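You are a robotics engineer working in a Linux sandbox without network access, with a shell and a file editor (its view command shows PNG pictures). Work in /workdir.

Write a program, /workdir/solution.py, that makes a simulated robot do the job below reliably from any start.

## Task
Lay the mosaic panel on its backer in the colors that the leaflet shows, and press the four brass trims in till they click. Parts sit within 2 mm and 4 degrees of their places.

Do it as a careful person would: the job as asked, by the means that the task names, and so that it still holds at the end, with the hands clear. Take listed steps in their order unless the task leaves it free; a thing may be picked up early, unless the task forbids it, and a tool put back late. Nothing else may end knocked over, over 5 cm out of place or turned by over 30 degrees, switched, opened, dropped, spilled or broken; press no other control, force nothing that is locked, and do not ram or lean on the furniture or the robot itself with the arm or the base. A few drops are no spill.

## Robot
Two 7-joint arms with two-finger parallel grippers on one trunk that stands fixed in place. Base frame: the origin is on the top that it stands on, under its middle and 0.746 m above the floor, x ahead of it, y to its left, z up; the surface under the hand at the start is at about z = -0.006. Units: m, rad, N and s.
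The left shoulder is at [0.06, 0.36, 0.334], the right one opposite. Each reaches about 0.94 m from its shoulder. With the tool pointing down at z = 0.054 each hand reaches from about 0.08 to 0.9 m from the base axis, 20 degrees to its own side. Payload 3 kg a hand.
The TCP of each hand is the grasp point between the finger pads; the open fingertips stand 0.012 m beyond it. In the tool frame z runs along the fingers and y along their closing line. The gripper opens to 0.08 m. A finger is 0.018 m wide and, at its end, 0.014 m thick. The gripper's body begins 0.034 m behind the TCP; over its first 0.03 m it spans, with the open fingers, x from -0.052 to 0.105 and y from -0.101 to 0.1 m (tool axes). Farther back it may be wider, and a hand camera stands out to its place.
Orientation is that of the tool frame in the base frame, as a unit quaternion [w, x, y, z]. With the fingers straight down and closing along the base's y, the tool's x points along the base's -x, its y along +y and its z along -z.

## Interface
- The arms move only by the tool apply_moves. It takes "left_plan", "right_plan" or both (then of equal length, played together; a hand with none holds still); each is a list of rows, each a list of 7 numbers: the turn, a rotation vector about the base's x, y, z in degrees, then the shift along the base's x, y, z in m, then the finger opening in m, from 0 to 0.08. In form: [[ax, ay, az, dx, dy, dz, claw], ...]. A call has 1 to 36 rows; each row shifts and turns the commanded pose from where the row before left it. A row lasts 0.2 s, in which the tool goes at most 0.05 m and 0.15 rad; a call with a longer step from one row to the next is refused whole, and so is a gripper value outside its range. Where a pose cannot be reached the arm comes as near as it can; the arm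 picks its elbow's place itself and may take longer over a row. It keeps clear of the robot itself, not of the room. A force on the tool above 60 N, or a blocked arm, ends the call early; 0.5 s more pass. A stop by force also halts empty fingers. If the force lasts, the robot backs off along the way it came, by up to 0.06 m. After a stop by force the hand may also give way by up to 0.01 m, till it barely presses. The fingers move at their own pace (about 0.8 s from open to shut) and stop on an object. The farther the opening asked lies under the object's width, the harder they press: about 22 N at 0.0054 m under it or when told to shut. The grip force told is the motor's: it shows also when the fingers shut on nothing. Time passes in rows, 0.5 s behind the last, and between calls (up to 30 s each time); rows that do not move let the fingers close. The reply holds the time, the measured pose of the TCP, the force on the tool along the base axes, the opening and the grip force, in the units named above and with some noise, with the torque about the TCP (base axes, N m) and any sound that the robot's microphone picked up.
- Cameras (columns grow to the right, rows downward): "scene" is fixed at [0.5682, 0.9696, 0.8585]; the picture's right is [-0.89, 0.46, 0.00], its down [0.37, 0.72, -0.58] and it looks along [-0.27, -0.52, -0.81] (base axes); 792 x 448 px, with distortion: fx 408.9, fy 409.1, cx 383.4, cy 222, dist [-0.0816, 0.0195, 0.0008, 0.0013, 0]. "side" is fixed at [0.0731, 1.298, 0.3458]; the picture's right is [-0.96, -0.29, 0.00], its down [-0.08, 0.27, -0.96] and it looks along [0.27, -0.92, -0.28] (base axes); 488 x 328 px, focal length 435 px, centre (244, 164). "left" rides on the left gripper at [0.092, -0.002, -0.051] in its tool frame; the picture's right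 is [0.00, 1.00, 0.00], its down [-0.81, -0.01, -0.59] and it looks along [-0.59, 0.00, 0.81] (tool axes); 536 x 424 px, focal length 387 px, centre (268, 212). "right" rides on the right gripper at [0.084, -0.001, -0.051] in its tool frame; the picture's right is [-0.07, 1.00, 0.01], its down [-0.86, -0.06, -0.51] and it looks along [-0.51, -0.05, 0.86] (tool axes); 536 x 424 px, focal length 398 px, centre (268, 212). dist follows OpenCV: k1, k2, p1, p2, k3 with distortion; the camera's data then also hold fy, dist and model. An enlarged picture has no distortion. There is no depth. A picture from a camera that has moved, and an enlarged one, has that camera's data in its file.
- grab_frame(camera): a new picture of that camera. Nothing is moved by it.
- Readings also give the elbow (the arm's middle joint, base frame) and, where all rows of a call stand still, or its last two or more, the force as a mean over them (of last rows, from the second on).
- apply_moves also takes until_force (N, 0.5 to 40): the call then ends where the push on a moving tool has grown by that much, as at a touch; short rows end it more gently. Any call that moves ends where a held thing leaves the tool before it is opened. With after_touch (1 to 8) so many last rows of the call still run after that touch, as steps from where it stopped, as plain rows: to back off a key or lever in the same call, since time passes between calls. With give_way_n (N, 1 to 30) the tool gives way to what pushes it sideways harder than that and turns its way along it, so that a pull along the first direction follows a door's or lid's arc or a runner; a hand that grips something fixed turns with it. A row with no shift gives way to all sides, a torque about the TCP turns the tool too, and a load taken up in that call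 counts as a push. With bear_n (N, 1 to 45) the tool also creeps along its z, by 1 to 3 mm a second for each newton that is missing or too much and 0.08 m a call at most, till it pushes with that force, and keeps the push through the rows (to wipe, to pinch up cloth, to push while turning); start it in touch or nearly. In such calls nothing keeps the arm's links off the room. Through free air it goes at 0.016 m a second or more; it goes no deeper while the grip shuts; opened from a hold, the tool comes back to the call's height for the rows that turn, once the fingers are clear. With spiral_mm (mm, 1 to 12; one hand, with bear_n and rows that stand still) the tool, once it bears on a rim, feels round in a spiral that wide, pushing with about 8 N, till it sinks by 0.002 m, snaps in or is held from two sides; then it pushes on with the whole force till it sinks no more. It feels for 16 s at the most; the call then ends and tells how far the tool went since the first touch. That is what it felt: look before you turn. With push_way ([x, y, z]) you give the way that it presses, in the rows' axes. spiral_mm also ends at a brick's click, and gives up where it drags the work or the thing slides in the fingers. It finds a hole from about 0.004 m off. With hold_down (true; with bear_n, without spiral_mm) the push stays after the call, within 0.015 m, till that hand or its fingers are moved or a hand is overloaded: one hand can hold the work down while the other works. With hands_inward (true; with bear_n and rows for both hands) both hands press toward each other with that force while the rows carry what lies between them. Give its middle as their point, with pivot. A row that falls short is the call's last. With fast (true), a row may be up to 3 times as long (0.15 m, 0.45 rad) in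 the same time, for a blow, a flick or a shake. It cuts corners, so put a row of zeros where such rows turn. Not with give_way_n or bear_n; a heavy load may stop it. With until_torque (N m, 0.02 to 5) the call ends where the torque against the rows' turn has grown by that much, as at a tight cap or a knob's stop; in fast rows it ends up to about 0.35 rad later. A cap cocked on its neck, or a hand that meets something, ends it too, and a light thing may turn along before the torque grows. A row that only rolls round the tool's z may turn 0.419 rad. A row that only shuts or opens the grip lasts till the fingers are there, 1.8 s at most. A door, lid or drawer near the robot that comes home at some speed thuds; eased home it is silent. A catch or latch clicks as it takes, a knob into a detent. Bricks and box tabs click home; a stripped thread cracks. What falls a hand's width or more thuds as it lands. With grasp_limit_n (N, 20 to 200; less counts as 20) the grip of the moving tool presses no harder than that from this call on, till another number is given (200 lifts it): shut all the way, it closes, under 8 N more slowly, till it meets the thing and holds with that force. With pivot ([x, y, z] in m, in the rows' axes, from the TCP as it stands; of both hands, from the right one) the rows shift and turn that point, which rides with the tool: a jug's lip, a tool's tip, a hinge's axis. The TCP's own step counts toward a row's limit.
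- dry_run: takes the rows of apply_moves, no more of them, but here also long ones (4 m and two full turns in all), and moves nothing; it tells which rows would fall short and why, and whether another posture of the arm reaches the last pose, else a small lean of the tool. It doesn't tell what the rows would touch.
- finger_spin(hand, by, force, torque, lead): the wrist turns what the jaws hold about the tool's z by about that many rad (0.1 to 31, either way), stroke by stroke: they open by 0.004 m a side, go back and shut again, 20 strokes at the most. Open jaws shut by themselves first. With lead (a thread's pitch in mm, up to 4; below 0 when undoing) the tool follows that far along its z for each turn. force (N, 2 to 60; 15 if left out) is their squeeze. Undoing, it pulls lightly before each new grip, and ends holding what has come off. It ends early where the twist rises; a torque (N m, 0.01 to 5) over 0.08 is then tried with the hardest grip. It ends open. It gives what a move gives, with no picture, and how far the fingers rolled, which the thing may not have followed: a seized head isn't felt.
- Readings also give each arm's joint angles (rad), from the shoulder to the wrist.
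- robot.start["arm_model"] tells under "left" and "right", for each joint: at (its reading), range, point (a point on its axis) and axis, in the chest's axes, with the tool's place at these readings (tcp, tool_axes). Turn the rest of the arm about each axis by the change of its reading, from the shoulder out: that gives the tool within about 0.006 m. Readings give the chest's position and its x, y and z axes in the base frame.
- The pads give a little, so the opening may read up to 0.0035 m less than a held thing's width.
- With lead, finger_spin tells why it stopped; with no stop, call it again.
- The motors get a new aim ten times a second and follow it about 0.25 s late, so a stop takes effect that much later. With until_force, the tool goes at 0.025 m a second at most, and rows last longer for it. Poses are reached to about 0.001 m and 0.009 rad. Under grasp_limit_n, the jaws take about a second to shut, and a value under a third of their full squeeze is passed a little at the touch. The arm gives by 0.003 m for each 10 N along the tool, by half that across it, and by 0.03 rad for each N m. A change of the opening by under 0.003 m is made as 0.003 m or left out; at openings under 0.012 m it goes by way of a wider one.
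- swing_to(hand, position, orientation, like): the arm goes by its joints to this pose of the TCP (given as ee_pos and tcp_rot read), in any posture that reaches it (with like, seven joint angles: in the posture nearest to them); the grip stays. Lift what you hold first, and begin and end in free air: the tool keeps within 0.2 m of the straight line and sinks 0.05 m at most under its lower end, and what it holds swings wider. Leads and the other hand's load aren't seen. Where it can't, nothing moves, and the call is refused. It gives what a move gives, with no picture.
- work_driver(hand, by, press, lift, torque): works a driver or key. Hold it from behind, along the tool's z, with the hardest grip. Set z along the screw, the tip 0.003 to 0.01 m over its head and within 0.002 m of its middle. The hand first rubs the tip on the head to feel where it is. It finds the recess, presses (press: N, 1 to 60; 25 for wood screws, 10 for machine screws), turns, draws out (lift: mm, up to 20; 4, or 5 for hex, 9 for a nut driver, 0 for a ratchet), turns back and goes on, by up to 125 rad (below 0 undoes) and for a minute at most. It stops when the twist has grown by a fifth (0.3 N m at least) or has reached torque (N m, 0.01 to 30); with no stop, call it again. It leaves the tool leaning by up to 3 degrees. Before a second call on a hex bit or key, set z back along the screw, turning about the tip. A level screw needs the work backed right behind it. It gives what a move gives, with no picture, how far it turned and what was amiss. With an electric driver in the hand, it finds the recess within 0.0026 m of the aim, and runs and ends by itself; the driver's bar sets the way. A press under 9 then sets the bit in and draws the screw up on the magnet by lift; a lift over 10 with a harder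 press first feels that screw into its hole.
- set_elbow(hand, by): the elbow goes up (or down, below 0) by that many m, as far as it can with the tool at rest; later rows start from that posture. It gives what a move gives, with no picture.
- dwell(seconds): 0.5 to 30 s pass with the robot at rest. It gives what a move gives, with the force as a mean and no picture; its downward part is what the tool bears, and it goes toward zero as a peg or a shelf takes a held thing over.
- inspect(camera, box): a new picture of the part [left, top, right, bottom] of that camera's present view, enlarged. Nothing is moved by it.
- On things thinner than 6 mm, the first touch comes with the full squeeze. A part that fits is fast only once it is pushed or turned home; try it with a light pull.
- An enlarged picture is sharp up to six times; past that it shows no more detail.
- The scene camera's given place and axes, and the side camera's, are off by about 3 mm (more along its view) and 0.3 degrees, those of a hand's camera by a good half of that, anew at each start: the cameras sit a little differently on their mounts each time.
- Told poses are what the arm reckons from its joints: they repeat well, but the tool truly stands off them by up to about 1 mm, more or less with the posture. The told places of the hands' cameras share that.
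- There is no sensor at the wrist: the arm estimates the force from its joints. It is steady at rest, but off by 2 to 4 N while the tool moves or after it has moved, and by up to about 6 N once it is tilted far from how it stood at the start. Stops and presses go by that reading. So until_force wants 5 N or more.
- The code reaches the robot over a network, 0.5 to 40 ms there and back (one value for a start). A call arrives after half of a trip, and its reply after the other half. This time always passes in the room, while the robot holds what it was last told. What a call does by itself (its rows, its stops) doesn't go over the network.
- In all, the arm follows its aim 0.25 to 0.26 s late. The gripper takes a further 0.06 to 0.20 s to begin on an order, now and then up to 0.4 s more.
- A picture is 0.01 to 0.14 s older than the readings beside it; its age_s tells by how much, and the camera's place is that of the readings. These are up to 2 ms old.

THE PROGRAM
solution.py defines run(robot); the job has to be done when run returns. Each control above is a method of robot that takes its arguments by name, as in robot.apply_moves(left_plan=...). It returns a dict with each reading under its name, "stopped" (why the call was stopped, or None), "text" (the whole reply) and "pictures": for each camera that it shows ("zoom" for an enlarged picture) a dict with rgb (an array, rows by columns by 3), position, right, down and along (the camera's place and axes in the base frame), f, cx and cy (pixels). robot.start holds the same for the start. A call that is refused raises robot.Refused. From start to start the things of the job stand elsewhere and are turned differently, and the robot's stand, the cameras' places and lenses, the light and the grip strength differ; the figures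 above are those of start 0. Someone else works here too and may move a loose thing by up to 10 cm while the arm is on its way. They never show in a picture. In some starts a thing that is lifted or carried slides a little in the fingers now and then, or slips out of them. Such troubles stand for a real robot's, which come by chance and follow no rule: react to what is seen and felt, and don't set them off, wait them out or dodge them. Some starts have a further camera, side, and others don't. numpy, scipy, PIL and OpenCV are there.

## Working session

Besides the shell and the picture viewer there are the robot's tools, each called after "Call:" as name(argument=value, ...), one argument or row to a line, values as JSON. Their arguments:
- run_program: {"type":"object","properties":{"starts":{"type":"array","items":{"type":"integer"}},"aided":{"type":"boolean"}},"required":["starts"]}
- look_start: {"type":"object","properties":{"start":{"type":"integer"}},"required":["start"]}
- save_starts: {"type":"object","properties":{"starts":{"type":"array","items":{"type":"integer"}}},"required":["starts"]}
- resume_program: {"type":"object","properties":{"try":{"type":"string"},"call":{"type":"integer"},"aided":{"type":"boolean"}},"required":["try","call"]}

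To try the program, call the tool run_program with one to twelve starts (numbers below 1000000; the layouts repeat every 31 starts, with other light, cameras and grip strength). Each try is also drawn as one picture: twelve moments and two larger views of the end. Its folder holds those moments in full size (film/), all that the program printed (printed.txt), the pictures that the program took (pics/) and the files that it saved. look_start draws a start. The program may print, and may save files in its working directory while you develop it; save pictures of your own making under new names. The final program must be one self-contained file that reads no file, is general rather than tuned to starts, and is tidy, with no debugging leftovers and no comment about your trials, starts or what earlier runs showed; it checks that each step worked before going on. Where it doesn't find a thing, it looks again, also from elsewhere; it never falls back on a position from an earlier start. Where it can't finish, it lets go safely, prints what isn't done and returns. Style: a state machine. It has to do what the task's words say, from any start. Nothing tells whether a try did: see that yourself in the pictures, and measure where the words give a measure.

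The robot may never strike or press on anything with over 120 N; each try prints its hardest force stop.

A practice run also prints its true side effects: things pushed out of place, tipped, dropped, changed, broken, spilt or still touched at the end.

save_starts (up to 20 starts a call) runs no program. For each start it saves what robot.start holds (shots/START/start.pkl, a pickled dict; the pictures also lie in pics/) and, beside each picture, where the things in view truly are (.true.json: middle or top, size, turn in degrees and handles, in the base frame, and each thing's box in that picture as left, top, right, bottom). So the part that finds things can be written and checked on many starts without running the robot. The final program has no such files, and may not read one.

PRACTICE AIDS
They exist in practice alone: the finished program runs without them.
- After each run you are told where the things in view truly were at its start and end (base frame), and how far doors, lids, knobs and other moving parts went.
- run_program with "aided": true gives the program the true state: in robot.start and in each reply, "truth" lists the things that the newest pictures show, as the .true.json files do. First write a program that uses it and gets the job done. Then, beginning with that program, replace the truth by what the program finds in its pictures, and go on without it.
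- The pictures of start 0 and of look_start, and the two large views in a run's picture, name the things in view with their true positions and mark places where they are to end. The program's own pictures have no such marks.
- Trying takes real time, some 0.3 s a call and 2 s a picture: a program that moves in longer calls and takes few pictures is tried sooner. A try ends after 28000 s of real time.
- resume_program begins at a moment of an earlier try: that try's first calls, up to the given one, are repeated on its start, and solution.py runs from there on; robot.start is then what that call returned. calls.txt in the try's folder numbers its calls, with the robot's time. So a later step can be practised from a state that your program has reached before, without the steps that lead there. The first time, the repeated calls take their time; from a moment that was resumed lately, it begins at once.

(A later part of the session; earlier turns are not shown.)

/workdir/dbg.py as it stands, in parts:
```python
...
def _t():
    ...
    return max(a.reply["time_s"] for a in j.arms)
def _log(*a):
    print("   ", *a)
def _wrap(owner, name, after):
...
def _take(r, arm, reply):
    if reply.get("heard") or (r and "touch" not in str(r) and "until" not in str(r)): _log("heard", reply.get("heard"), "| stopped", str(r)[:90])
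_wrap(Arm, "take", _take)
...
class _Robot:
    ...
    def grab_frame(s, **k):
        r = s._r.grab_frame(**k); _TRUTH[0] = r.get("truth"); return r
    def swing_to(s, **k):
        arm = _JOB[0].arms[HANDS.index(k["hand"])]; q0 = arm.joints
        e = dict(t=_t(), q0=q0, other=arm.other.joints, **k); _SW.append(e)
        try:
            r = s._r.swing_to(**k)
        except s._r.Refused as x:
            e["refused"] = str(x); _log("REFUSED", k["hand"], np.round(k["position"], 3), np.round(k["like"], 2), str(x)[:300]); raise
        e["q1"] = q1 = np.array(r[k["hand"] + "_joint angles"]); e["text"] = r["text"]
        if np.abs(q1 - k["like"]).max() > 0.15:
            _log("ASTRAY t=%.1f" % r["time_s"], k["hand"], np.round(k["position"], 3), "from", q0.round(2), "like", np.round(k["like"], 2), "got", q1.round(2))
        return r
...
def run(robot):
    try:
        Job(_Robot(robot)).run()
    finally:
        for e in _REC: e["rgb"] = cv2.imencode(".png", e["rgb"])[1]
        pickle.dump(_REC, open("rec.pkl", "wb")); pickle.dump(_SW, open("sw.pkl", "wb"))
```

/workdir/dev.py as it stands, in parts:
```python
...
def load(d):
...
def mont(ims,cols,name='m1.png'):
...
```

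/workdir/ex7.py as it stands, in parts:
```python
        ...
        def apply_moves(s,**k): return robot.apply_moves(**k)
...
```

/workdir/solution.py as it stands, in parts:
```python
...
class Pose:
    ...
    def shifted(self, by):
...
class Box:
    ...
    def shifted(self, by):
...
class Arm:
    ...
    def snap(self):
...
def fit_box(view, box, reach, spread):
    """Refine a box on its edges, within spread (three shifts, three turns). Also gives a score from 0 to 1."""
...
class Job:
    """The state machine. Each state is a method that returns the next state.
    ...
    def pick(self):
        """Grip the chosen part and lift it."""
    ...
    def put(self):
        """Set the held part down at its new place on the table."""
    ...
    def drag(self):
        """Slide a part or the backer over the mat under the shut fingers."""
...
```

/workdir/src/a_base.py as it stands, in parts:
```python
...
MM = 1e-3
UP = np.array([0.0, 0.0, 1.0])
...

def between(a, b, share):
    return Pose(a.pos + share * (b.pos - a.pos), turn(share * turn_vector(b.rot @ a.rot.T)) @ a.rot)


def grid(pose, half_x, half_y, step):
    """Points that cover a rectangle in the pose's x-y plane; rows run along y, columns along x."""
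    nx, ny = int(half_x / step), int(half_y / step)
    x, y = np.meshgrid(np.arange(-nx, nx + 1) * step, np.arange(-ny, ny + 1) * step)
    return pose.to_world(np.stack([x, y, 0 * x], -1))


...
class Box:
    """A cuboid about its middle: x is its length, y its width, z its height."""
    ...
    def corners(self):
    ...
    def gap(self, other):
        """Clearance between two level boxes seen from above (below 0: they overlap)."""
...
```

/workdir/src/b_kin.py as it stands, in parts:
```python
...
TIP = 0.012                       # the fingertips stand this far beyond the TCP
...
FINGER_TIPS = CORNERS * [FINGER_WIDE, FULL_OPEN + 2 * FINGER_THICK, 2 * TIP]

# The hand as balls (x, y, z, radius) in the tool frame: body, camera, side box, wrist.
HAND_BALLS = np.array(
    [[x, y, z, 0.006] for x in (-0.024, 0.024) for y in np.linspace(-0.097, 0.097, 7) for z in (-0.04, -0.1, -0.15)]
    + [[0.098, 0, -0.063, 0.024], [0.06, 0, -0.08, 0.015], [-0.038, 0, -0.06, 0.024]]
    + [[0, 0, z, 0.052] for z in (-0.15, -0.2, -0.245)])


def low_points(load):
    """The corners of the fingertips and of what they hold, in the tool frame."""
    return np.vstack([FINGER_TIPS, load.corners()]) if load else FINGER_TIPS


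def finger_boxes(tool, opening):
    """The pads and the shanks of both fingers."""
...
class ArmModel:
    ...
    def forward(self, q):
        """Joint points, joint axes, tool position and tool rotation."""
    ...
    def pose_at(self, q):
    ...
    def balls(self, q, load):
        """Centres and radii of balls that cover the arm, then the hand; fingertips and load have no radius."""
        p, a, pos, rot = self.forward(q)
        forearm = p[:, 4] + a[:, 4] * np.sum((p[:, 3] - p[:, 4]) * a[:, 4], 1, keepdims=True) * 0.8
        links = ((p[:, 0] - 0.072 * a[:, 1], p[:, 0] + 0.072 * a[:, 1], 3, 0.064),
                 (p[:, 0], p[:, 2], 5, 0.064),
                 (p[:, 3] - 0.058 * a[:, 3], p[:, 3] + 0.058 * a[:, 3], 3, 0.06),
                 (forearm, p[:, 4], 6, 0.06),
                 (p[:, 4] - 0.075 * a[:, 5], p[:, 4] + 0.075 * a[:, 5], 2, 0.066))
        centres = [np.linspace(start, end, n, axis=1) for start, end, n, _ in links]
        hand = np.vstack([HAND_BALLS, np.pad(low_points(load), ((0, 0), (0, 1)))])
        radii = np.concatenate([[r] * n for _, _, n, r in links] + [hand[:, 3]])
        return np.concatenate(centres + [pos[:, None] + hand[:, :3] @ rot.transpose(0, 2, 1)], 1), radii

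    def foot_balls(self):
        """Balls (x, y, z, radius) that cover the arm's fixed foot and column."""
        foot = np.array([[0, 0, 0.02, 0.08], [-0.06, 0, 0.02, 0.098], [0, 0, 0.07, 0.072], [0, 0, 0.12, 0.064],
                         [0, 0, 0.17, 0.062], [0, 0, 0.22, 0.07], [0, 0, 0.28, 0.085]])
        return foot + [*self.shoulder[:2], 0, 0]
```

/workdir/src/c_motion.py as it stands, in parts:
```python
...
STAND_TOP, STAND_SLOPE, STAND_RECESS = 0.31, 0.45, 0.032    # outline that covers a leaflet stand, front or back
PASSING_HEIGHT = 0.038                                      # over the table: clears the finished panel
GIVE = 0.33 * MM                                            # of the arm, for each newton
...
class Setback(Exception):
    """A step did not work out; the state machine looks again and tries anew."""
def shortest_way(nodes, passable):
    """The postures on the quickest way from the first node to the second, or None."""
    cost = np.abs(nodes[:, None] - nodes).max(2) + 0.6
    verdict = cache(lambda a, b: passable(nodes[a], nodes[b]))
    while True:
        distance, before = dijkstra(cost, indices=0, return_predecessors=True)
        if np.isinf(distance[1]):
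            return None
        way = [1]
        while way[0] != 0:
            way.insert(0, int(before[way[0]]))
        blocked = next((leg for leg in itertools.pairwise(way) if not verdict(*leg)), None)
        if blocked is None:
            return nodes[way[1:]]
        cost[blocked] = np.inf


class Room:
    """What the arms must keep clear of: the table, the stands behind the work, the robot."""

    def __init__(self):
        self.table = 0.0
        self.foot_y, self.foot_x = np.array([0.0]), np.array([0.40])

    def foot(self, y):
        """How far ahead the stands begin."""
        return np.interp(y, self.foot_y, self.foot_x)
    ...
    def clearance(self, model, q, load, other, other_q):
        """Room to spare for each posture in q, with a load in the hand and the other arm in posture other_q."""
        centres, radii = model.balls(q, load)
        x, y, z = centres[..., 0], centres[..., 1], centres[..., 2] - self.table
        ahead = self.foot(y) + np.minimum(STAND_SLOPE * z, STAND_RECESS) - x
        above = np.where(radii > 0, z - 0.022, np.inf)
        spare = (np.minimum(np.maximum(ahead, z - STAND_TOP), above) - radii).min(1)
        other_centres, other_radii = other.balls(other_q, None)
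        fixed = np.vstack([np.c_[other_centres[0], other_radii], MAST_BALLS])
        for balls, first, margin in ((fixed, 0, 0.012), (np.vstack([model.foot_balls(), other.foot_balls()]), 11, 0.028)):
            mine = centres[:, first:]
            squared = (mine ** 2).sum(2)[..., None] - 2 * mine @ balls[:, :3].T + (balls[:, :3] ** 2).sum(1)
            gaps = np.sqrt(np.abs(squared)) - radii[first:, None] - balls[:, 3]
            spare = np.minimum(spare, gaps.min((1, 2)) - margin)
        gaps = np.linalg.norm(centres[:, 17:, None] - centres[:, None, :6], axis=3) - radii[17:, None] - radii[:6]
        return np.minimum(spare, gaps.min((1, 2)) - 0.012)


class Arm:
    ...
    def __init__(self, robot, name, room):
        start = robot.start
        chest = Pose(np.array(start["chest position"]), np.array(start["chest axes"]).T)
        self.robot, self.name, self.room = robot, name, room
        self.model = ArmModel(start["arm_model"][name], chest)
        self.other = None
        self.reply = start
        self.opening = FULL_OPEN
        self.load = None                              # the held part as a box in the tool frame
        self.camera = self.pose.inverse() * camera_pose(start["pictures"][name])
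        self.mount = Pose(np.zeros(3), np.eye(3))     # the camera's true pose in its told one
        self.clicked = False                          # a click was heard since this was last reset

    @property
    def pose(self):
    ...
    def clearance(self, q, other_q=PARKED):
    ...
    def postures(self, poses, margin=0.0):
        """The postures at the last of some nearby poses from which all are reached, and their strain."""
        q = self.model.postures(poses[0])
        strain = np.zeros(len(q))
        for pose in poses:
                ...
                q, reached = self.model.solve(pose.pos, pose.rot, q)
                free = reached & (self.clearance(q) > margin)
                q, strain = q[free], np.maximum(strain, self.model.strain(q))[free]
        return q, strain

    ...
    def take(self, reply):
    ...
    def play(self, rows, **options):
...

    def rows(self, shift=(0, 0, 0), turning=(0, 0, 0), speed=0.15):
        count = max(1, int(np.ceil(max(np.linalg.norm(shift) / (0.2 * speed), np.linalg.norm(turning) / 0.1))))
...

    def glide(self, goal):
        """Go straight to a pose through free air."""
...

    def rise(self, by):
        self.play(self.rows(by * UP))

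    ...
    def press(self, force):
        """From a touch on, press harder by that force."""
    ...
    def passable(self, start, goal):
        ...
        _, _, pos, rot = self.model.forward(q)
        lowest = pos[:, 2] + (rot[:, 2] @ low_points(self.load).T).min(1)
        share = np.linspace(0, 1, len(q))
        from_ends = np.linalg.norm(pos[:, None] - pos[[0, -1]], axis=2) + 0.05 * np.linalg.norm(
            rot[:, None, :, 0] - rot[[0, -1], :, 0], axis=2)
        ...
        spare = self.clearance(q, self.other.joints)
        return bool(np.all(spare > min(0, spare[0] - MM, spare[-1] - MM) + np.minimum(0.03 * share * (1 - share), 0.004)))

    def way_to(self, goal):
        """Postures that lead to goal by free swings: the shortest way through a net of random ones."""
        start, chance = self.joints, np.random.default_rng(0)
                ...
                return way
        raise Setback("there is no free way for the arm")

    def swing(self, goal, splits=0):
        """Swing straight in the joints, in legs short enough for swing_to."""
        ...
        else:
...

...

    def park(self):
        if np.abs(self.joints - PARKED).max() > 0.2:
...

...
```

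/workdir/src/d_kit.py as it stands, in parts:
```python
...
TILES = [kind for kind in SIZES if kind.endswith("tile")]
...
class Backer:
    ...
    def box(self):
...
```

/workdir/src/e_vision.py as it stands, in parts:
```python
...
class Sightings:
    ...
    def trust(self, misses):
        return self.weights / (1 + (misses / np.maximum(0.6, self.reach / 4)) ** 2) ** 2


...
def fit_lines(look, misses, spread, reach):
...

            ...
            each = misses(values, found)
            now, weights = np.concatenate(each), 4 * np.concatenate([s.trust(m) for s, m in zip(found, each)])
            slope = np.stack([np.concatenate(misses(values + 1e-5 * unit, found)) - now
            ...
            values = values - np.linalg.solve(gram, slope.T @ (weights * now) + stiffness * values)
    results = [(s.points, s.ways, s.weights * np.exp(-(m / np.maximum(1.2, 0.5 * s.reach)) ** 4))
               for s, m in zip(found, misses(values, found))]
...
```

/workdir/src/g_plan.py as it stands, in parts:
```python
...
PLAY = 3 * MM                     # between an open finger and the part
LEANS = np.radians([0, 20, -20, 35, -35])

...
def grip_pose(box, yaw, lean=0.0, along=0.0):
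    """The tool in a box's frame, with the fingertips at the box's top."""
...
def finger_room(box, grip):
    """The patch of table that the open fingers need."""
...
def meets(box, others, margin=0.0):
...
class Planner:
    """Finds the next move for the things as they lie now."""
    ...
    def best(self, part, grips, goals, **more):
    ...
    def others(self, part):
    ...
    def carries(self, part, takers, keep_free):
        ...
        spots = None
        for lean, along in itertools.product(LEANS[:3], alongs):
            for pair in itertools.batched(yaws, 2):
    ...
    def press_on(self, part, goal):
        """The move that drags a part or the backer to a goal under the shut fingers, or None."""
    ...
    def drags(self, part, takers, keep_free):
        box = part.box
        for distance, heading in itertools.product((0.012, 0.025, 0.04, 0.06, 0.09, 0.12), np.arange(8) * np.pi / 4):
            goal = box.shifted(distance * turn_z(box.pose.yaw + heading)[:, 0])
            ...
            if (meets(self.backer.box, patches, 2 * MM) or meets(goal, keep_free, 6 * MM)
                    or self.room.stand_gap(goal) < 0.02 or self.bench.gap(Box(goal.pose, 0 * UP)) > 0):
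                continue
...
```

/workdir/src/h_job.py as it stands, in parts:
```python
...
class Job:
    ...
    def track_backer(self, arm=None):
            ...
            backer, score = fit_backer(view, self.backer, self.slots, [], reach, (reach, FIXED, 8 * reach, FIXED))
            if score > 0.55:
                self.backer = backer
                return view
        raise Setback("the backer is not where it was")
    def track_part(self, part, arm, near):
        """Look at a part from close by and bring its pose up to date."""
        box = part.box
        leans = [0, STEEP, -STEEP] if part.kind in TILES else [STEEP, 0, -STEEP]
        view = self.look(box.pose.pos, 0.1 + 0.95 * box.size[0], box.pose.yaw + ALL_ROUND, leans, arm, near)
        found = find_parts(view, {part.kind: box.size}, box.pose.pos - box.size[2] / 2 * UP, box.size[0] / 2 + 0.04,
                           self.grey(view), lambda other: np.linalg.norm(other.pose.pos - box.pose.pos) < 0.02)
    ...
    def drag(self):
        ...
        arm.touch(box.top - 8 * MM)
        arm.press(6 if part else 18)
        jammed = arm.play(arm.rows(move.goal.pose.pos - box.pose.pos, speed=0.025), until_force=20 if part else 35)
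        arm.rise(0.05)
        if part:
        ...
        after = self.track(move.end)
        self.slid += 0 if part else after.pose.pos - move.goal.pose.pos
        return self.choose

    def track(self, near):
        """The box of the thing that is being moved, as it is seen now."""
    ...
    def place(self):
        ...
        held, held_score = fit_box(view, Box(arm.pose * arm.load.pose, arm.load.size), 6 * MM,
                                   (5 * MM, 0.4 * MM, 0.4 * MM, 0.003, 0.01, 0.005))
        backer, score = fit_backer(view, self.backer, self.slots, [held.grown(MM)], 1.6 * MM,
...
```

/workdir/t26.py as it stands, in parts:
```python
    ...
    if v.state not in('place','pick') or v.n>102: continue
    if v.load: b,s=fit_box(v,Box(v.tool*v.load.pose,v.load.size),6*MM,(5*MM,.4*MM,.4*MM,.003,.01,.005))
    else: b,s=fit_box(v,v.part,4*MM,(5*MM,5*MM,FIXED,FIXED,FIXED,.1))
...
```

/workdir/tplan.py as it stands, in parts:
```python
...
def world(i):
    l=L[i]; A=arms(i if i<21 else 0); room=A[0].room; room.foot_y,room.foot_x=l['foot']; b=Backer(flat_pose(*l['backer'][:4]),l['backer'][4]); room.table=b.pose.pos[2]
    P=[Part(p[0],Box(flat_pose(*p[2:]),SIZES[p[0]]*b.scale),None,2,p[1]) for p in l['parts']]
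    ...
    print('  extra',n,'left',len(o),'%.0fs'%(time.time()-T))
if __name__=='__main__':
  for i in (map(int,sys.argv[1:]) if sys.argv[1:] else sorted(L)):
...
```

View /workdir/m1.png

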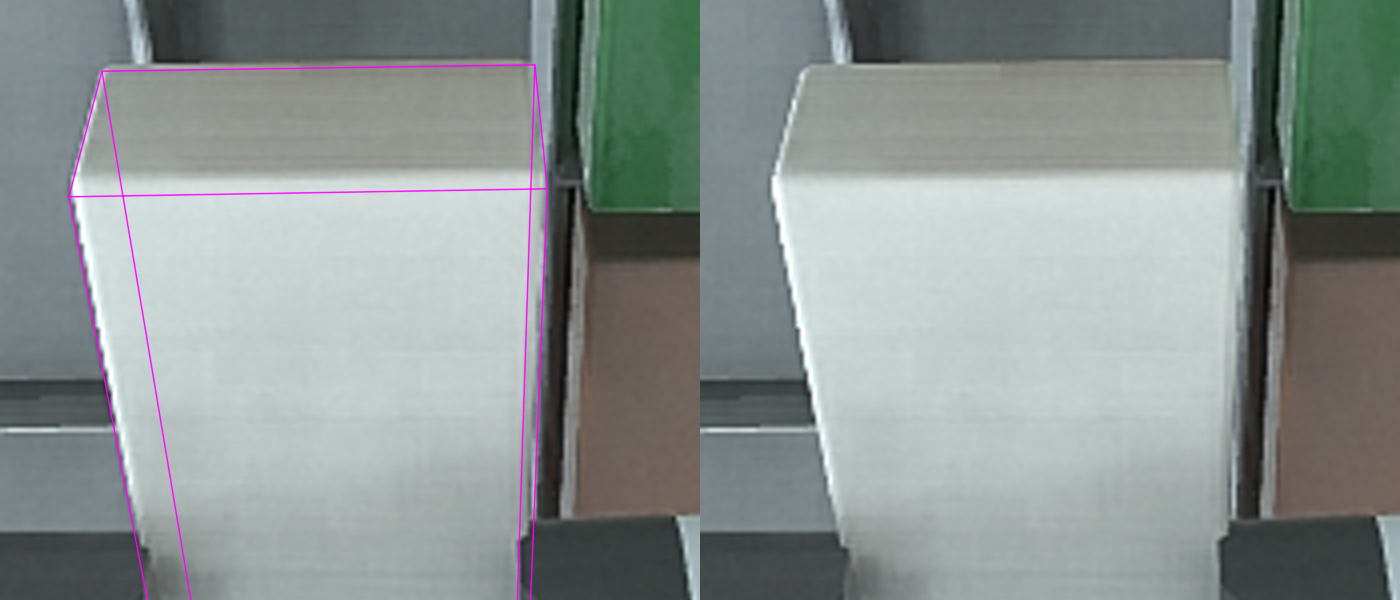

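```bash
cd /workdir && cat > ed.py <<'EOF'
def ed(f,*pairs):
    f='/workdir/'+f; s=open(f).read()
    for a,b in zip(pairs[::2],pairs[1::2]):
        assert s.count(a)==1,(s.count(a),a)
        s=s.replace(a,b)
    open(f,'w').write(s)
def cut(f,a,b,new):
    f='/workdir/'+f; s=open(f).read(); assert s.count(a)==1,(s.count(a),a)
    i=s.index(a); j=s.index(b,i+1) if b else len(s)
    open(f,'w').write(s[:i]+new+s[j:])
EOF
python - <<'EOF'
from ed import *
ed('src/e_vision.py','''        return self.weights / (1 + (misses / np.maximum(0.6, self.reach / 4)) ** 2) ** 2
''','''        scatter = np.maximum(0.5, self.reach / 4)
        return self.weights / scatter ** 2 / (1 + (0.6 * misses / scatter) ** 2) ** 2
''','4 * np.concatenate([s.trust','np.concatenate([s.trust','np.maximum(1.2, 0.5 * s.reach)','np.maximum(1.2, 0.6 * s.reach)')
ed('src/b_kin.py','''    + [[0, 0, z, 0.052] for z in (-0.15, -0.2, -0.245)])
''','''    + [[0, 0, z, 0.052] for z in (-0.15, -0.2, -0.245)] + [[0, y, TIP, 0] for y in (-0.028, 0.028)])
''','in the tool frame: body, camera, side box, wrist.','in the tool frame: body, camera, side box, wrist, fingertips.',
'''def low_points(load):
    """The corners of the fingertips and of what they hold, in the tool frame."""
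    return np.vstack([FINGER_TIPS, load.corners()]) if load else FINGER_TIPS


''','',
'''        hand = np.vstack([HAND_BALLS, np.pad(low_points(load), ((0, 0), (0, 1)))])
''','''        hand = np.vstack([HAND_BALLS, np.pad(load.corners(), ((0, 0), (0, 1)))]) if load else HAND_BALLS
''')
cut('src/b_kin.py','''        """Balls (x, y, z, radius) that cover the arm's fixed foot''','        return foot +','''        """Balls (x, y, z, radius) that cover the arm's fixed column and the space that the robot keeps round it."""
        foot = np.array([[0, 0, 0.02, 0.11], [-0.06, 0, 0.02, 0.128], [0, 0, 0.07, 0.108], [0, 0, 0.12, 0.104],
                         [0, 0, 0.17, 0.098], [0, 0, 0.22, 0.096], [0, 0, 0.28, 0.1]])
''')
ed('src/c_motion.py','''        lowest = pos[:, 2] + (rot[:, 2] @ low_points(self.load).T).min(1)''','''        low_points = np.vstack([FINGER_TIPS, self.load.corners()]) if self.load else FINGER_TIPS
        lowest = pos[:, 2] + (rot[:, 2] @ low_points.T).min(1)''',
'''        for balls, first, margin in ((fixed, 0, 0.012), (np.vstack([model.foot_balls(), other.foot_balls()]), 11, 0.028)):''',
'''        feet = np.vstack([model.foot_balls(), other.foot_balls()])
        for balls, first, margin in ((fixed, 0, 0.012), (feet, 11, 0)):''',
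'''        self.table = 0.0
''','''        self.table, self.middle = 0.0, 0.1        # the table's height, and the y of the middle of this job's place
''',
'''        above = np.where(radii > 0, z - 0.022, np.inf)
''','''        aside = np.clip(np.abs(y - self.middle) - 0.58, 0, NEIGHBOURS_TOP / 2) * 2
        above = np.where((radii > 0) | (aside > 0), z - aside - 0.022, np.inf)
''',
'''PASSING_HEIGHT =''','''NEIGHBOURS_TOP = 0.18                                       # covers the things of the jobs on either side
PASSING_HEIGHT =''',
'the table, the stands behind the work, the robot.','the table, the stands behind the work, other jobs, the robot.',
'''        self.clicked = False                          # a click was heard since this was last reset
''','''        self.clicked = False                          # a click was heard since this was last reset
        self.barred = np.zeros((0, 7))                # postures that the arm could not get to
''',
'''                free = reached & (self.clearance(q) > margin)
''','''                barred = (np.abs(q[:, None] - self.barred).max(2) < 0.12).any(1)
                free = reached & ~barred & (self.clearance(q) > margin)
''',
'''        return bool(np.all(spare > min(0, spare[0] - MM, spare[-1] - MM) + np.minimum(0.03 * share * (1 - share), 0.004)))
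''','''        return bool(np.all(spare > min(0, spare[0] - MM, spare[-1] - MM) + np.minimum(0.06 * from_ends.min(1), 0.012)))
''','''        share = np.linspace(0, 1, len(q))
''','',
'''        """Postures that lead to goal by free swings: the shortest way through a net of random ones."""''',
'''        """Postures that lead to goal by free swings, or None: the shortest way through a net of random ones."""''',
'''        raise Setback("there is no free way for the arm")
''','''        return None
''')
cut('src/c_motion.py','    def glide(','    def rise(','')
cut('src/c_motion.py','    def swing(','    def park(','''    def swing(self, goal, splits=3):
        """Swing straight in the joints, in legs short enough for swing_to. Tells whether the arm got there."""
        start, pose = self.joints, self.model.pose_at(goal)
        pos = self.model.forward(np.linspace(start, goal, 9))[2]
        if np.linalg.norm(pos - np.linspace(pos[0], pos[-1], 9), axis=1).max() < 0.12:
            x, y, z, w = Rotation.from_matrix(pose.rot).as_quat().tolist()
            with suppress(self.robot.Refused):
                if self.take(self.robot.swing_to(hand=self.name, position=pose.pos.tolist(),
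                                                 orientation=[w, x, y, z], like=goal.tolist())):
                    raise Setback(self.reply["stopped"])
                return True
        return splits > 0 and self.swing((start + goal) / 2, splits - 1) and self.swing(goal, splits - 1)

    def travel(self, goal):
        way = self.way_to(goal)
        if way is None or not all(map(self.swing, way)):
            self.barred = np.vstack([self.barred, goal])
            raise Setback("there is no free way for the arm")

''')
cut('src/c_motion.py','    def rows(','    def rise(','''    def rows(self, shift=(0, 0, 0), speed=0.15):
        count = max(1, int(np.ceil(np.linalg.norm(shift) / (0.2 * speed))))
        return [[0, 0, 0, *np.divide(shift, count), self.opening]] * count

''')
cut('src/a_base.py','def between(','def grid(','')
ed('src/h_job.py','''                self.backer = backer
                self.mat_tint''','''                self.backer, self.room.middle = backer, backer.pose.pos[1]
                self.mat_tint''',
'''        arm.press(6 if part else 18)
        jammed = arm.play(arm.rows(move.goal.pose.pos - box.pose.pos, speed=0.025), until_force=20 if part else 35)
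''','''        jammed = arm.play(arm.rows() * 3 + arm.rows(move.goal.pose.pos - box.pose.pos, speed=0.035),
                          bear_n=min(30, (8 if part else 14) + 8 * self.setbacks))
''','''        self.slid += 0 if part else after.pose.pos - move.goal.pose.pos
''','''        self.slid += 0 if part else after.pose.pos - move.goal.pose.pos
        if np.linalg.norm(after.pose.pos - box.pose.pos) < 4 * MM:
            raise Setback("it would not slide")
''','(5 * MM, 0.4 * MM, 0.4 * MM, 0.003','(5 * MM, 0.4 * MM, 0.25 * MM, 0.003','if score > 0.55:','if score > 0.72:')
ed('src/g_plan.py','''(0.012, 0.025, 0.04, 0.06, 0.09, 0.12), np.arange(8) * np.pi / 4):''','''(0.012, 0.025, 0.04, 0.06, 0.09, 0.12, 0.16, 0.2), headings):''',
'''        box = part.box
        for distance''','''        box = part.box
        headings = np.arange(8) * np.pi / 4 if part.kind in TILES else (0, np.pi)
        outside = max(0.0, self.bench.gap(Box(box.pose, 0 * UP)))
        for distance''','Box(goal.pose, 0 * UP)) > 0):','Box(goal.pose, 0 * UP)) > outside):','[0, 20, -20, 35, -35]','[0, 20, -20, 35, -35, -50]')
EOF
sed -i 's/5\*MM,.4\*MM,.4\*MM/5*MM,.4*MM,.25*MM/' t26.py; python t26.py 020_start4 020_start9 | cut -c1-24 | paste - - - - ; time python tplan.py
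```

```text
23 pick r L70 0.93  0.12	24 place r L70 0.93  0.0	27 pick r L94 0.90  0.09	28 place r L94 0.95 -0.0
29 pick r L46 0.82  0.19	30 pick r L46 0.72 -0.05	31 place r L46 0.93 -0.0	32 pick r L94 0.93  0.08
33 place r L94 0.93  0.0	34 pick l L46 0.97 -0.05	35 place l L46 0.96  0.0	36 pick l L70 0.96 -0.03
37 pick l L70 0.95 -0.15	38 place l L70 0.95 -0.0	39 pick r L46 0.95  0.05	40 place r L46 0.90  0.0
41 pick r L94 0.73 -0.03	56 pick l L70 0.97  0.00	57 place l L70 0.96  0.0	58 pick r L94 0.81 -0.12
73 pick r L94 0.78 -0.03	81 pick r L94 0.85 -0.01	96 pick r L94 0.76 -0.06	33 pick r L96 0.97  0.04
34 place r L96 0.73 -0.0	35 pick r L72 0.96  0.08	36 place r L72 0.72  0.0	51 pick l L47 0.89  0.14
52 pick l L47 0.89  0.21	53 place l L47 0.93 -0.1	54 pick l L47 0.96  0.11	55 place l L47 0.96 -0.0
56 pick r L96 0.96  0.08	57 place r L96 0.71 -0.0	58 pick r L72 0.96 -0.08	59 pick r L72 0.95  0.01
60 place r L72 0.73  0.0	61 pick r L47 0.96  0.06	62 place r L47 0.92 -0.1	100 pick r L72 0.97  0.1
101 place r L72 0.73    			
0 [ 0.4067  0.365  -0.0054] gap 0.022 19
  step 2 left drag None [0.407 0.365] [-0.015  0.   ] lean 0 along 0.000 cost 0.5 8.9s
  step 2 left carry brass long trim [0.285 0.381] [-0.095  0.194] lean 0 along 0.060 cost 3.5 15.5s
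  step 2 left drag None [0.392 0.365] [-0.025  0.   ] lean 0 along 0.000 cost 1.0 0.5s
  step 2 left carry brass short trim [0.438 0.58 ] [-0.148  0.015] lean 0 along 0.000 cost 0.7 4.8s
  step 2 left drag white long tile [0.499 0.593] [-0.04  -0.003] lean 0 along 0.000 cost 0.2 3.5s
  step 3 right carry white short tile [0.328 0.187] [ 0.002 -0.032] lean 0 along 0.000 cost 0.3 2.4s
  FAIL ['brown long tile of step 3'] there is no room to get at the next part or its place 1.9s
  extra 6 left 14 38s
2 [ 0.3616  0.4151 -0.01  ] gap 0.015 19
  step 2 left drag None [0.362 0.415] [-0.024  0.024] lean 0 along 0.000 cost 1.3 10.2s
  step 2 left drag brown medium tile [0.353 0.66 ] [-0.009 -0.039] lean 0 along -0.022 cost 0.5 1.0s
  FAIL ['green medium tile of step 3'] there is no room to get at the next part or its place 0.7s
  extra 2 left 14 12s
4 [ 0.3716 -0.0976 -0.0069] gap 0.042 19
  step 2 right drag white long tile [0.34  0.137] [-0.007 -0.01 ] lean 0 along 0.000 cost 0.2 2.9s
  step 2 right carry black short tile [0.451 0.117] [-0.041  0.015] lean 0 along 0.000 cost 0.2 0.7s
  step 3 left carry green medium tile [0.459 0.316] [-0.049 -0.124] lean 0 along 0.000 cost 0.4 0.6s
  step 4 right carry black long tile [0.229 0.257] [-0.019 -0.045] lean 20 along -0.024 cost 0.8 1.5s
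  step 5 right carry brown short tile [ 0.233 -0.329] [0.037 0.021] lean 0 along 0.000 cost 3.8 4.7s
  step 5 right carry brass short trim [ 0.351 -0.361] [ 0.019 -0.026] lean 0 along 0.000 cost 1.4 3.3s
  step 5 right drag black medium tile [ 0.467 -0.307] [-0.059 -0.013] lean 0 along 0.021 cost 0.3 1.2s
  FAIL ['brass short trim of step 7'] there is no room to get at the next part or its place 0.5s
  extra 7 left 3 17s
7 [ 0.3694 -0.0784 -0.0025] gap 0.018 19
  step 2 right drag None [ 0.369 -0.078] [-0.025  0.   ] lean 0 along 0.000 cost 0.2 0.5s
  step 4 left drag black long tile [0.452 0.137] [-0.06  -0.006] lean 0 along 0.000 cost 0.2 0.7s
  FAIL ['brown short tile of step 5'] there is no room to get at the next part or its place 3.3s
  extra 2 left 8 6s
9 [ 0.3527 -0.0595 -0.0031] gap 0.000 19
  step 2 left drag None [ 0.353 -0.059] [-0.025  0.   ] lean 0 along 0.000 cost 0.2 8.2s
  step 2 left carry white short tile [ 0.268 -0.283] [-0.098  0.074] lean 0 along 0.000 cost 0.5 19.1s
  FAIL ['black short tile of step 2', 'brown medium tile of step 2'] there is no room to get at the next part or its place 20.4s
  extra 2 left 18 48s
10 [ 0.3479 -0.125  -0.0012] gap 0.022 19
  FAIL ['white long tile of step 2', 'black short tile of step 2', 'brown medium tile of step 2'] there is no room to get at the next part or its place 26.8s
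  extra 0 left 19 27s
real	2m28.930s
user	2m26.678s
sys	0m2.420s
```

```bash
cd /workdir && cat > t28.py <<'EOF'
from tplan import *
from scipy.optimize import minimize
A,b,P,bench=world(9); a=A[1]
DATA=pickle.load(open('dryq.pkl','rb'))
bad=np.array([q[-1] for q,w,o in DATA if w and 'body' in w]); ok=np.concatenate([q[:-1][::-4] for q,w,o in DATA])
def feats(q):
    p,ax,pos,rot=a.model.forward(q); return p,ax,pos,rot
FB,FO=feats(bad),feats(ok)
def clear(x,F):
    p,ax,pos,rot=F
    L,zc,rb,cx,cz,rc,fz,rf,tz,rt,bx,z1,mx,mz,rm,rw,z0,sx,rs=x
    H=np.array([[0,y,zc,rb] for y in np.linspace(-L,L,7)]+[[cx,0,cz,rc],[0,0,fz,rf],[0,0.04,tz,rt],[0,-0.04,tz,rt],[sx,0,-0.06,rs]])
    c=np.concatenate([pos[:,None]+H[:,:3]@rot.transpose(0,2,1),p[:,4:5]],1); r=np.r_[H[:,3],rw]
    def cap(x0,y0,za,zb): return np.sqrt((c[...,0]-x0)**2+(c[...,1]-y0)**2+(c[...,2]-np.clip(c[...,2],za,zb))**2)-r
    return np.stack([cap(bx,0.36,z0,z1),cap(bx,-0.36,z0,z1),cap(mx,0,0,mz)-rm],2)
def loss(x,s):
    x=x*MM
    return np.logaddexp(0,clear(x,FB).min((1,2))/s).sum()+np.logaddexp(0,-clear(x,FO).min((1,2))/s).sum()
x=np.array([70,-70,170,90,-60,165,-200,110,0,110,60,150,0,100,-50,110,0,-30,130.])
for s in (0.004,0.002):
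    x=minimize(loss,x,args=(s,),method='L-BFGS-B',options=dict(eps=0.05,maxiter=150)).x
    print(dict(zip('L,zc,rb,cx,cz,rc,fz,rf,tz,rt,bx,z1,mx,mz,rm,rw,z0,sx,rs'.split(','),x.round().tolist())),loss(x,s))
g=clear(x*MM,FB); print(np.sort(g.min((1,2))/MM).round()); print(np.sort(clear(x*MM,FO).min((1,2))/MM).round()[:40]); print(np.bincount(g.min(2).argmin(1)))
EOF
python t28.py; cat > tdraw.py <<'EOF'
from tplan import *
def pic(A,b,P,bench,k=620):
    im=np.full((int(0.62*k),int(1.25*k),3),60,np.uint8); y0=b.pose.pos[1]+0.62
    px=lambda p:np.round(np.stack([(y0-p[...,1])*k,(0.6-p[...,0])*k],-1)).astype(np.int32)
    col=dict(white=(255,255,255),black=(0,0,0),brown=(40,80,140),green=(40,160,40),brass=(0,210,255))
    cv2.fillPoly(im,[px(b.box.corners()[[0,2,6,4]])],(150,150,150)); cv2.polylines(im,[px(bench.corners()[[0,2,6,4]])],True,(100,100,100))
    for y in(.36,-.36): cv2.circle(im,px(np.array([.06,y])).tolist(),int(.08*k),(220,220,220),-1)
    cv2.circle(im,px(np.array([0,0.])).tolist(),int(.05*k),(120,120,120),-1)
    for p in P: cv2.fillPoly(im,[px(p.box.corners()[[0,2,6,4]])],col[p.colour])
    cv2.polylines(im,[px(np.c_[A[0].room.foot_x,A[0].room.foot_y])],False,(255,200,200))
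    return im
if __name__=='__main__':
    ims=[]
    for i in (map(int,sys.argv[1:]) if sys.argv[1:] else sorted(L)):
        im=pic(*world(i),k=420); cv2.putText(im,str(i),(5,20),0,0.7,(0,255,0),2); ims.append(im)
    mont(ims,3)
EOF
python tdraw.py
```

```text
{'L': 86.0, 'zc': -73.0, 'rb': 135.0, 'cx': 106.0, 'cz': -41.0, 'rc': 114.0, 'fz': -200.0, 'rf': 110.0, 'tz': -19.0, 'rt': 64.0, 'bx': 61.0, 'z1': 46.0, 'mx': -18.0, 'mz': 16.0, 'rm': -31.0, 'rw': 110.0, 'z0': 0.0, 'sx': -16.0, 'rs': 149.0} 268.56593749194275
{'L': 86.0, 'zc': -73.0, 'rb': 136.0, 'cx': 106.0, 'cz': -40.0, 'rc': 114.0, 'fz': -200.0, 'rf': 110.0, 'tz': -19.0, 'rt': 64.0, 'bx': 60.0, 'z1': 48.0, 'mx': -18.0, 'mz': 15.0, 'rm': -31.0, 'rw': 110.0, 'z0': 0.0, 'sx': -16.0, 'rs': 150.0} 407.77863326563534
[-22. -14. -13. -13. -10. -10. -10.  -9.  -9.  -8.  -6.  -5.  -5.  -5.  -4.  -4.  -4.  -4.  -4.  -4.  -4.  -4.  -3.  -3.  -3.  -3.  -3.  -2.  -2.  -1.  -1.  -1.  -1.  -1.  -1.  -1.  -1.  -1.  -1.
  -0.  -0.   0.   1.   1.   1.   1.   1.   1.   1.   1.   2.   2.   2.   2.   2.   3.   3.   3.   3.   4.   4.   5.   5.   5.   5.   6.   6.   7.   7.   7.   8.   8.   8.   9.   9.   9.  10.  10.
  10.  10.  10.  11.  11.  11.  11.  12.  13.  13.  14.  14.  14.  14.  15.  16.  16.  16.  17.  20.  24.  27.]
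[-19. -16. -15. -12. -12. -12. -11. -11.  -9.  -6.  -6.  -6.  -6.  -6.  -6.  -6.  -6.  -6.  -5.  -5.  -5.  -4.  -3.  -3.  -3.  -3.  -3.  -3.  -3.  -2.  -2.  -2.  -2.  -2.  -1.  -1.  -1.  -1.  -1.
  -1.]
[35  0  0  0  0  0 24 18  0  0  0 23]
```

View /workdir/m1.png

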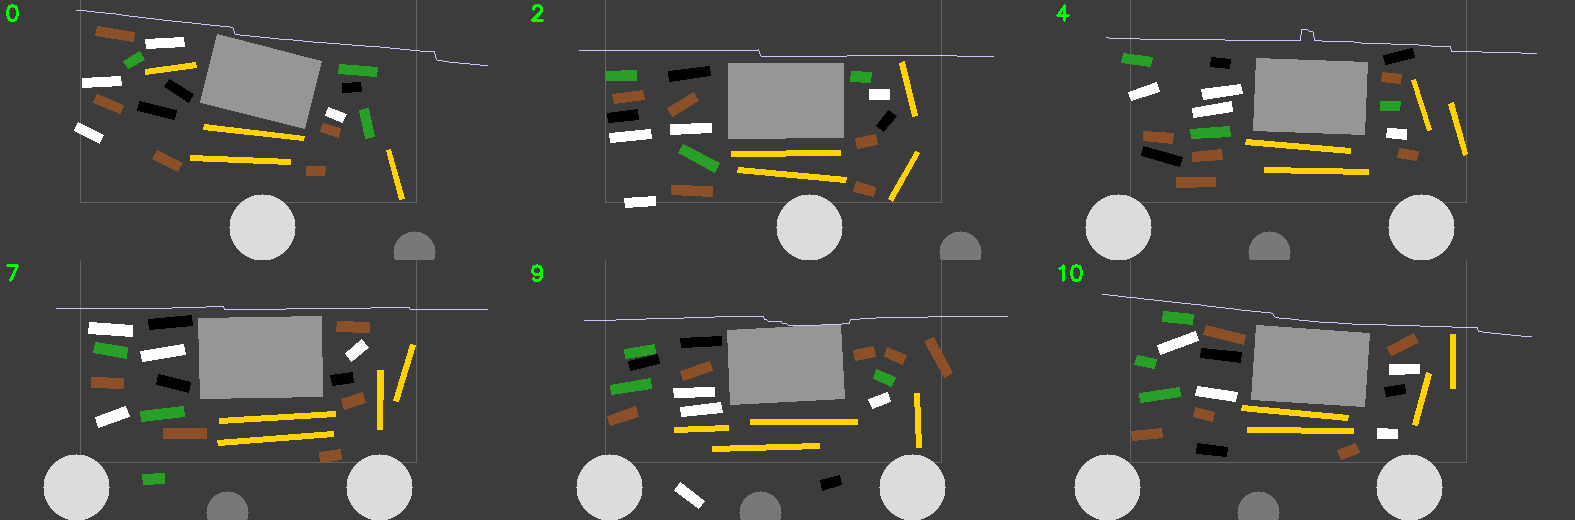

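```bash
cd /workdir && python - <<'EOF'
from ed import *
ed('tplan.py','room.table=b.pose.pos[2]','room.table=b.pose.pos[2]; room.middle=b.pose.pos[1]')
ed('src/g_plan.py','[0, 20, -20, 35, -35, -50]','[0, -20, 14, -28]','LEANS[:3]','LEANS')
ed('dbg.py','''def _log(*a):
    print("   ", *a)''','''_F = open("log.txt", "w", buffering=1)
_print = print
_SAY = []
def print(*a):
    _print(*a, file=_F)
    if not str(a[0])[0].isdigit() and not str(a[0]).startswith(" "): _SAY.append(("%.0f " % _t() + " ".join(map(str, a)))[:90])
def _log(*a):
    print("   ", *a)''','''pickle.dump(_SW, open("sw.pkl", "wb"))''','''pickle.dump(_SW, open("sw.pkl", "wb"))
        _print("; ".join(_SAY[-6:]))''','''"touch" not in str(r) and "until" not in str(r)''','''"as much as was asked" not in str(r)''',
'''    def swing_to(s''','''    def apply_moves(s, **k):
        r = s._r.apply_moves(**k)
        if "bear_n" in k:
            h = "left" if "left_plan" in k else "right"
            _log("bear", k["bear_n"], r[h + "_ft_force"], r["text"].split("chest axes")[1].split("\\n", 1)[-1][:300].replace("\\n", " / "))
        return r
    def swing_to(s''')
EOF
cat > ex11.py <<'EOF'

def _exp(j):
    def plan(): return Planner(j.arms, j.backer, j.parts, j.bench)
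    def trim(): return min((p for p in j.parts if p.kind == "long trim"), key=lambda p: p.box.pose.pos[0])
    for along in (0.25, 0.42):
        p = trim(); grips = [grip_pose(p.box, y, 0, s * along * p.box.size[0]) for y in (0, np.pi) for s in (-1, 1)]
        grips = [g for g in grips if not meets(finger_room(p.box, g), plan().others(p))]
        j.move = plan().best(p, grips, [p.box])
        if not j.move: _log("no move"); continue
        if j.pick() != j.put: j.pick()
        arm = j.move.arm; j.robot.dwell(seconds=4); v = arm.snap(); j.robot.grab_frame(camera="scene")
        fit_box(v, Box(arm.pose * arm.load.pose, arm.load.size), 6 * MM, (5 * MM, 0.4 * MM, 5 * MM, 0.003, 0.1, 0.005))
        j.put()
    for way in ([0, 0.03, 0], [-0.02, 0, 0], [0.02, 0, 0]):
        p = trim(); j.move = plan().press_on(p, p.box.shifted(np.array(way))); j.drag()
    p = min((p for p in j.parts if p.kind == "long tile"), key=lambda p: abs(p.box.pose.pos[0] - 0.3))
    j.move = plan().press_on(p, p.box.shifted(np.array([0, 0.02, 0]))); j.drag()
    for way in ([-0.01, -0.01, 0], [0.02, 0, 0]):
        j.move = plan().press_on(None, j.backer.box.shifted(np.array(way))); j.drag()
    return j.finish
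Job.choose = _exp; _STOP = 1
EOF
cat src/*.py dbg.py ex11.py > solution.py
python - <<'EOF'
import json,glob,numpy as np
for i in range(21):
    T={}
    for f in glob.glob(f'/workdir/shots/{i}/**/*.true.json',recursive=True):
        d=json.load(open(f)); d=d if isinstance(d,list) else d.get('things',d)
        for t in d: T[str(t['centre'])]=t
    c=np.array([t['centre'] for t in T.values() if 'tile' in t['name']])
    print(i,len(c),np.sort(np.hypot(c[:,0]-.06,np.abs(c[:,1])-.36))[:2].round(3),np.hypot(c[:,0],c[:,1]).min().round(3),c[:,0].min(),end=' | ')
EOF
```

```text
0 15 [0.184 0.277] 0.305 0.195 | 1 15 [0.165 0.181] 0.207 0.118 | 2 15 [0.161 0.245] 0.272 0.12 | 3 15 [0.134 0.222] 0.307 0.155 | 4 15 [0.177 0.197] 0.243 0.168 | 5 15 [0.174 0.195] 0.249 0.192 | 6 15 [0.131 0.142] 0.146 0.117 | 7 15 [0.138 0.184] 0.195 0.081 | 8 15 [0.187 0.284] 0.304 0.197 | 9 15 [0.174 0.193] 0.173 0.043 | 10 15 [0.139 0.157] 0.184 0.145 | 11 15 [0.149 0.151] 0.192 0.099 | 12 15 [0.225 0.256] 0.263 0.112 | 13 15 [0.153 0.2  ] 0.127 0.118 | 14 15 [0.161 0.23 ] 0.263 0.125 | 15 15 [0.131 0.178] 0.139 0.115 | 16 15 [0.176 0.177] 0.141 0.047 | 17 15 [0.146 0.194] 0.257 0.121 | 18 15 [0.136 0.193] 0.191 0.088 | 19 15 [0.156 0.179] 0.218 0.179 | 20 15 [0.133 0.151] 0.228 0.127 | 
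```

Call:
run_program(
  starts=[4,35,66],
  aided=true,
)

```text
start 4: the program ran to its end; ended at 314 s after 210 calls; force stops 0; side effects: none; picture: runs/024_start4/film.png
truly, at the start (base frame, m): ribbed backer middle [0.372, -0.099, 0.0], turned -92.0 degrees; long white tile middle [0.383, 0.114, -0.003], turned -81.0 degrees; short black tile middle [0.452, 0.117, -0.003], turned -95.0 degrees; medium brown tile middle [0.275, 0.265, -0.003], turned -95.0 degrees; medium green tile middle [0.46, 0.316, -0.003], turned -98.0 degrees; long brown tile middle [0.168, 0.176, -0.003], turned -90.0 degrees; short white tile middle [0.283, -0.303, -0.003], turned -95.0 degrees; short brown tile middle [0.416, -0.289, -0.003], turned -95.0 degrees; medium white tile middle [0.384, 0.299, -0.003], turned -71.0 degrees; long black tile middle [0.228, 0.257, -0.003], turned 74.0 degrees; long green tile middle [0.286, 0.14, -0.003], turned -86.0 degrees; medium black tile middle [0.468, -0.306, -0.003], turned -77.0 degrees; short brown tile middle [0.234, -0.33, -0.003], turned -100.0 degrees; medium brown tile middle [0.232, 0.148, -0.003], turned -86.0 degrees; short green tile middle [0.35, -0.287, -0.003], turned 89.0 degrees; long white tile middle [0.34, 0.136, -0.003], turned -80.0 degrees
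truly, at the end (base frame, m): ribbed backer middle [0.383, -0.109, 0.0], turned -92.0 degrees; long white tile middle [0.383, 0.114, -0.003], turned -81.0 degrees; short black tile middle [0.452, 0.117, -0.003], turned -95.0 degrees; medium brown tile middle [0.275, 0.265, -0.003], turned -95.0 degrees; medium green tile middle [0.46, 0.316, -0.003], turned -98.0 degrees; long brown tile middle [0.168, 0.176, -0.003], turned -90.0 degrees; short white tile middle [0.283, -0.303, -0.003], turned -95.0 degrees; short brown tile middle [0.416, -0.289, -0.003], turned -95.0 degrees; medium white tile middle [0.384, 0.299, -0.003], turned -71.0 degrees; long black tile middle [0.228, 0.257, -0.003], turned 74.0 degrees; long green tile middle [0.286, 0.161, -0.003], turned -86.0 degrees; medium black tile middle [0.468, -0.306, -0.003], turned -77.0 degrees; short brown tile middle [0.234, -0.33, -0.003], turned -100.0 degrees; medium brown tile middle [0.232, 0.148, -0.003], turned -86.0 degrees; short green tile middle [0.35, -0.287, -0.003], turned 89.0 degrees; long white tile middle [0.34, 0.136, -0.003], turned -80.0 degrees
314 Not done: white long tile of step 2, black short tile of step 2, brown medium tile of

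start 35: the program ran to its end; ended at 322 s after 213 calls; force stops 0; side effects: none; picture: runs/024_start35/film.png
truly, at the start (base frame, m): ribbed backer middle [0.372, -0.099, 0.0], turned -92.0 degrees; long white tile middle [0.383, 0.114, -0.003], turned -81.0 degrees; short black tile middle [0.452, 0.117, -0.003], turned -95.0 degrees; medium brown tile middle [0.275, 0.265, -0.003], turned -95.0 degrees; medium green tile middle [0.46, 0.316, -0.003], turned -98.0 degrees; long brown tile middle [0.168, 0.176, -0.003], turned -90.0 degrees; short white tile middle [0.283, -0.303, -0.003], turned -95.0 degrees; short brown tile middle [0.416, -0.289, -0.003], turned -95.0 degrees; medium white tile middle [0.384, 0.299, -0.003], turned -71.0 degrees; long black tile middle [0.228, 0.257, -0.003], turned 74.0 degrees; long green tile middle [0.286, 0.14, -0.003], turned -86.0 degrees; medium black tile middle [0.468, -0.306, -0.003], turned -77.0 degrees; short brown tile middle [0.234, -0.33, -0.003], turned -100.0 degrees; medium brown tile middle [0.232, 0.148, -0.003], turned -86.0 degrees; short green tile middle [0.35, -0.287, -0.003], turned 89.0 degrees; long white tile middle [0.34, 0.136, -0.003], turned -80.0 degrees
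truly, at the end (base frame, m): ribbed backer middle [0.384, -0.106, 0.0], turned -92.0 degrees; long white tile middle [0.383, 0.114, -0.003], turned -81.0 degrees; short black tile middle [0.452, 0.117, -0.003], turned -95.0 degrees; medium brown tile middle [0.275, 0.265, -0.003], turned -95.0 degrees; medium green tile middle [0.46, 0.316, -0.003], turned -98.0 degrees; long brown tile middle [0.168, 0.176, -0.003], turned -90.0 degrees; short white tile middle [0.283, -0.303, -0.003], turned -95.0 degrees; short brown tile middle [0.416, -0.289, -0.003], turned -95.0 degrees; medium white tile middle [0.384, 0.299, -0.003], turned -71.0 degrees; long black tile middle [0.228, 0.257, -0.003], turned 74.0 degrees; long green tile middle [0.287, 0.16, -0.003], turned -86.0 degrees; medium black tile middle [0.468, -0.306, -0.003], turned -77.0 degrees; short brown tile middle [0.234, -0.33, -0.003], turned -100.0 degrees; medium brown tile middle [0.232, 0.148, -0.003], turned -86.0 degrees; short green tile middle [0.35, -0.287, -0.003], turned 89.0 degrees; long white tile middle [0.34, 0.136, -0.003], turned -80.0 degrees
322 Not done: white long tile of step 2, black short tile of step 2, brown medium tile of

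start 66: the program ran to its end; ended at 314 s after 210 calls; force stops 0; side effects: none; picture: runs/024_start66/film.png
truly, at the start (base frame, m): ribbed backer middle [0.372, -0.099, 0.0], turned -92.0 degrees; long white tile middle [0.383, 0.114, -0.003], turned -81.0 degrees; short black tile middle [0.452, 0.117, -0.003], turned -95.0 degrees; medium brown tile middle [0.275, 0.265, -0.003], turned -95.0 degrees; medium green tile middle [0.46, 0.316, -0.003], turned -98.0 degrees; long brown tile middle [0.168, 0.176, -0.003], turned -90.0 degrees; short white tile middle [0.283, -0.303, -0.003], turned -95.0 degrees; short brown tile middle [0.416, -0.289, -0.003], turned -95.0 degrees; medium white tile middle [0.384, 0.299, -0.003], turned -71.0 degrees; long black tile middle [0.228, 0.257, -0.003], turned 74.0 degrees; long green tile middle [0.286, 0.14, -0.003], turned -86.0 degrees; medium black tile middle [0.468, -0.306, -0.003], turned -77.0 degrees; short brown tile middle [0.234, -0.33, -0.003], turned -100.0 degrees; medium brown tile middle [0.232, 0.148, -0.003], turned -86.0 degrees; short green tile middle [0.35, -0.287, -0.003], turned 89.0 degrees; long white tile middle [0.34, 0.136, -0.003], turned -80.0 degrees
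truly, at the end (base frame, m): ribbed backer middle [0.382, -0.105, 0.0], turned -92.0 degrees; long white tile middle [0.383, 0.114, -0.003], turned -81.0 degrees; short black tile middle [0.452, 0.117, -0.003], turned -95.0 degrees; medium brown tile middle [0.275, 0.265, -0.003], turned -95.0 degrees; medium green tile middle [0.46, 0.316, -0.003], turned -98.0 degrees; long brown tile middle [0.168, 0.176, -0.003], turned -90.0 degrees; short white tile middle [0.283, -0.303, -0.003], turned -95.0 degrees; short brown tile middle [0.416, -0.289, -0.003], turned -95.0 degrees; medium white tile middle [0.384, 0.299, -0.003], turned -71.0 degrees; long black tile middle [0.228, 0.257, -0.003], turned 74.0 degrees; long green tile middle [0.286, 0.16, -0.003], turned -86.0 degrees; medium black tile middle [0.468, -0.306, -0.003], turned -77.0 degrees; short brown tile middle [0.234, -0.33, -0.003], turned -100.0 degrees; medium brown tile middle [0.232, 0.148, -0.003], turned -86.0 degrees; short green tile middle [0.35, -0.287, -0.003], turned 89.0 degrees; long white tile middle [0.34, 0.136, -0.003], turned -80.0 degrees
314 Not done: white long tile of step 2, black short tile of step 2, brown medium tile of
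```

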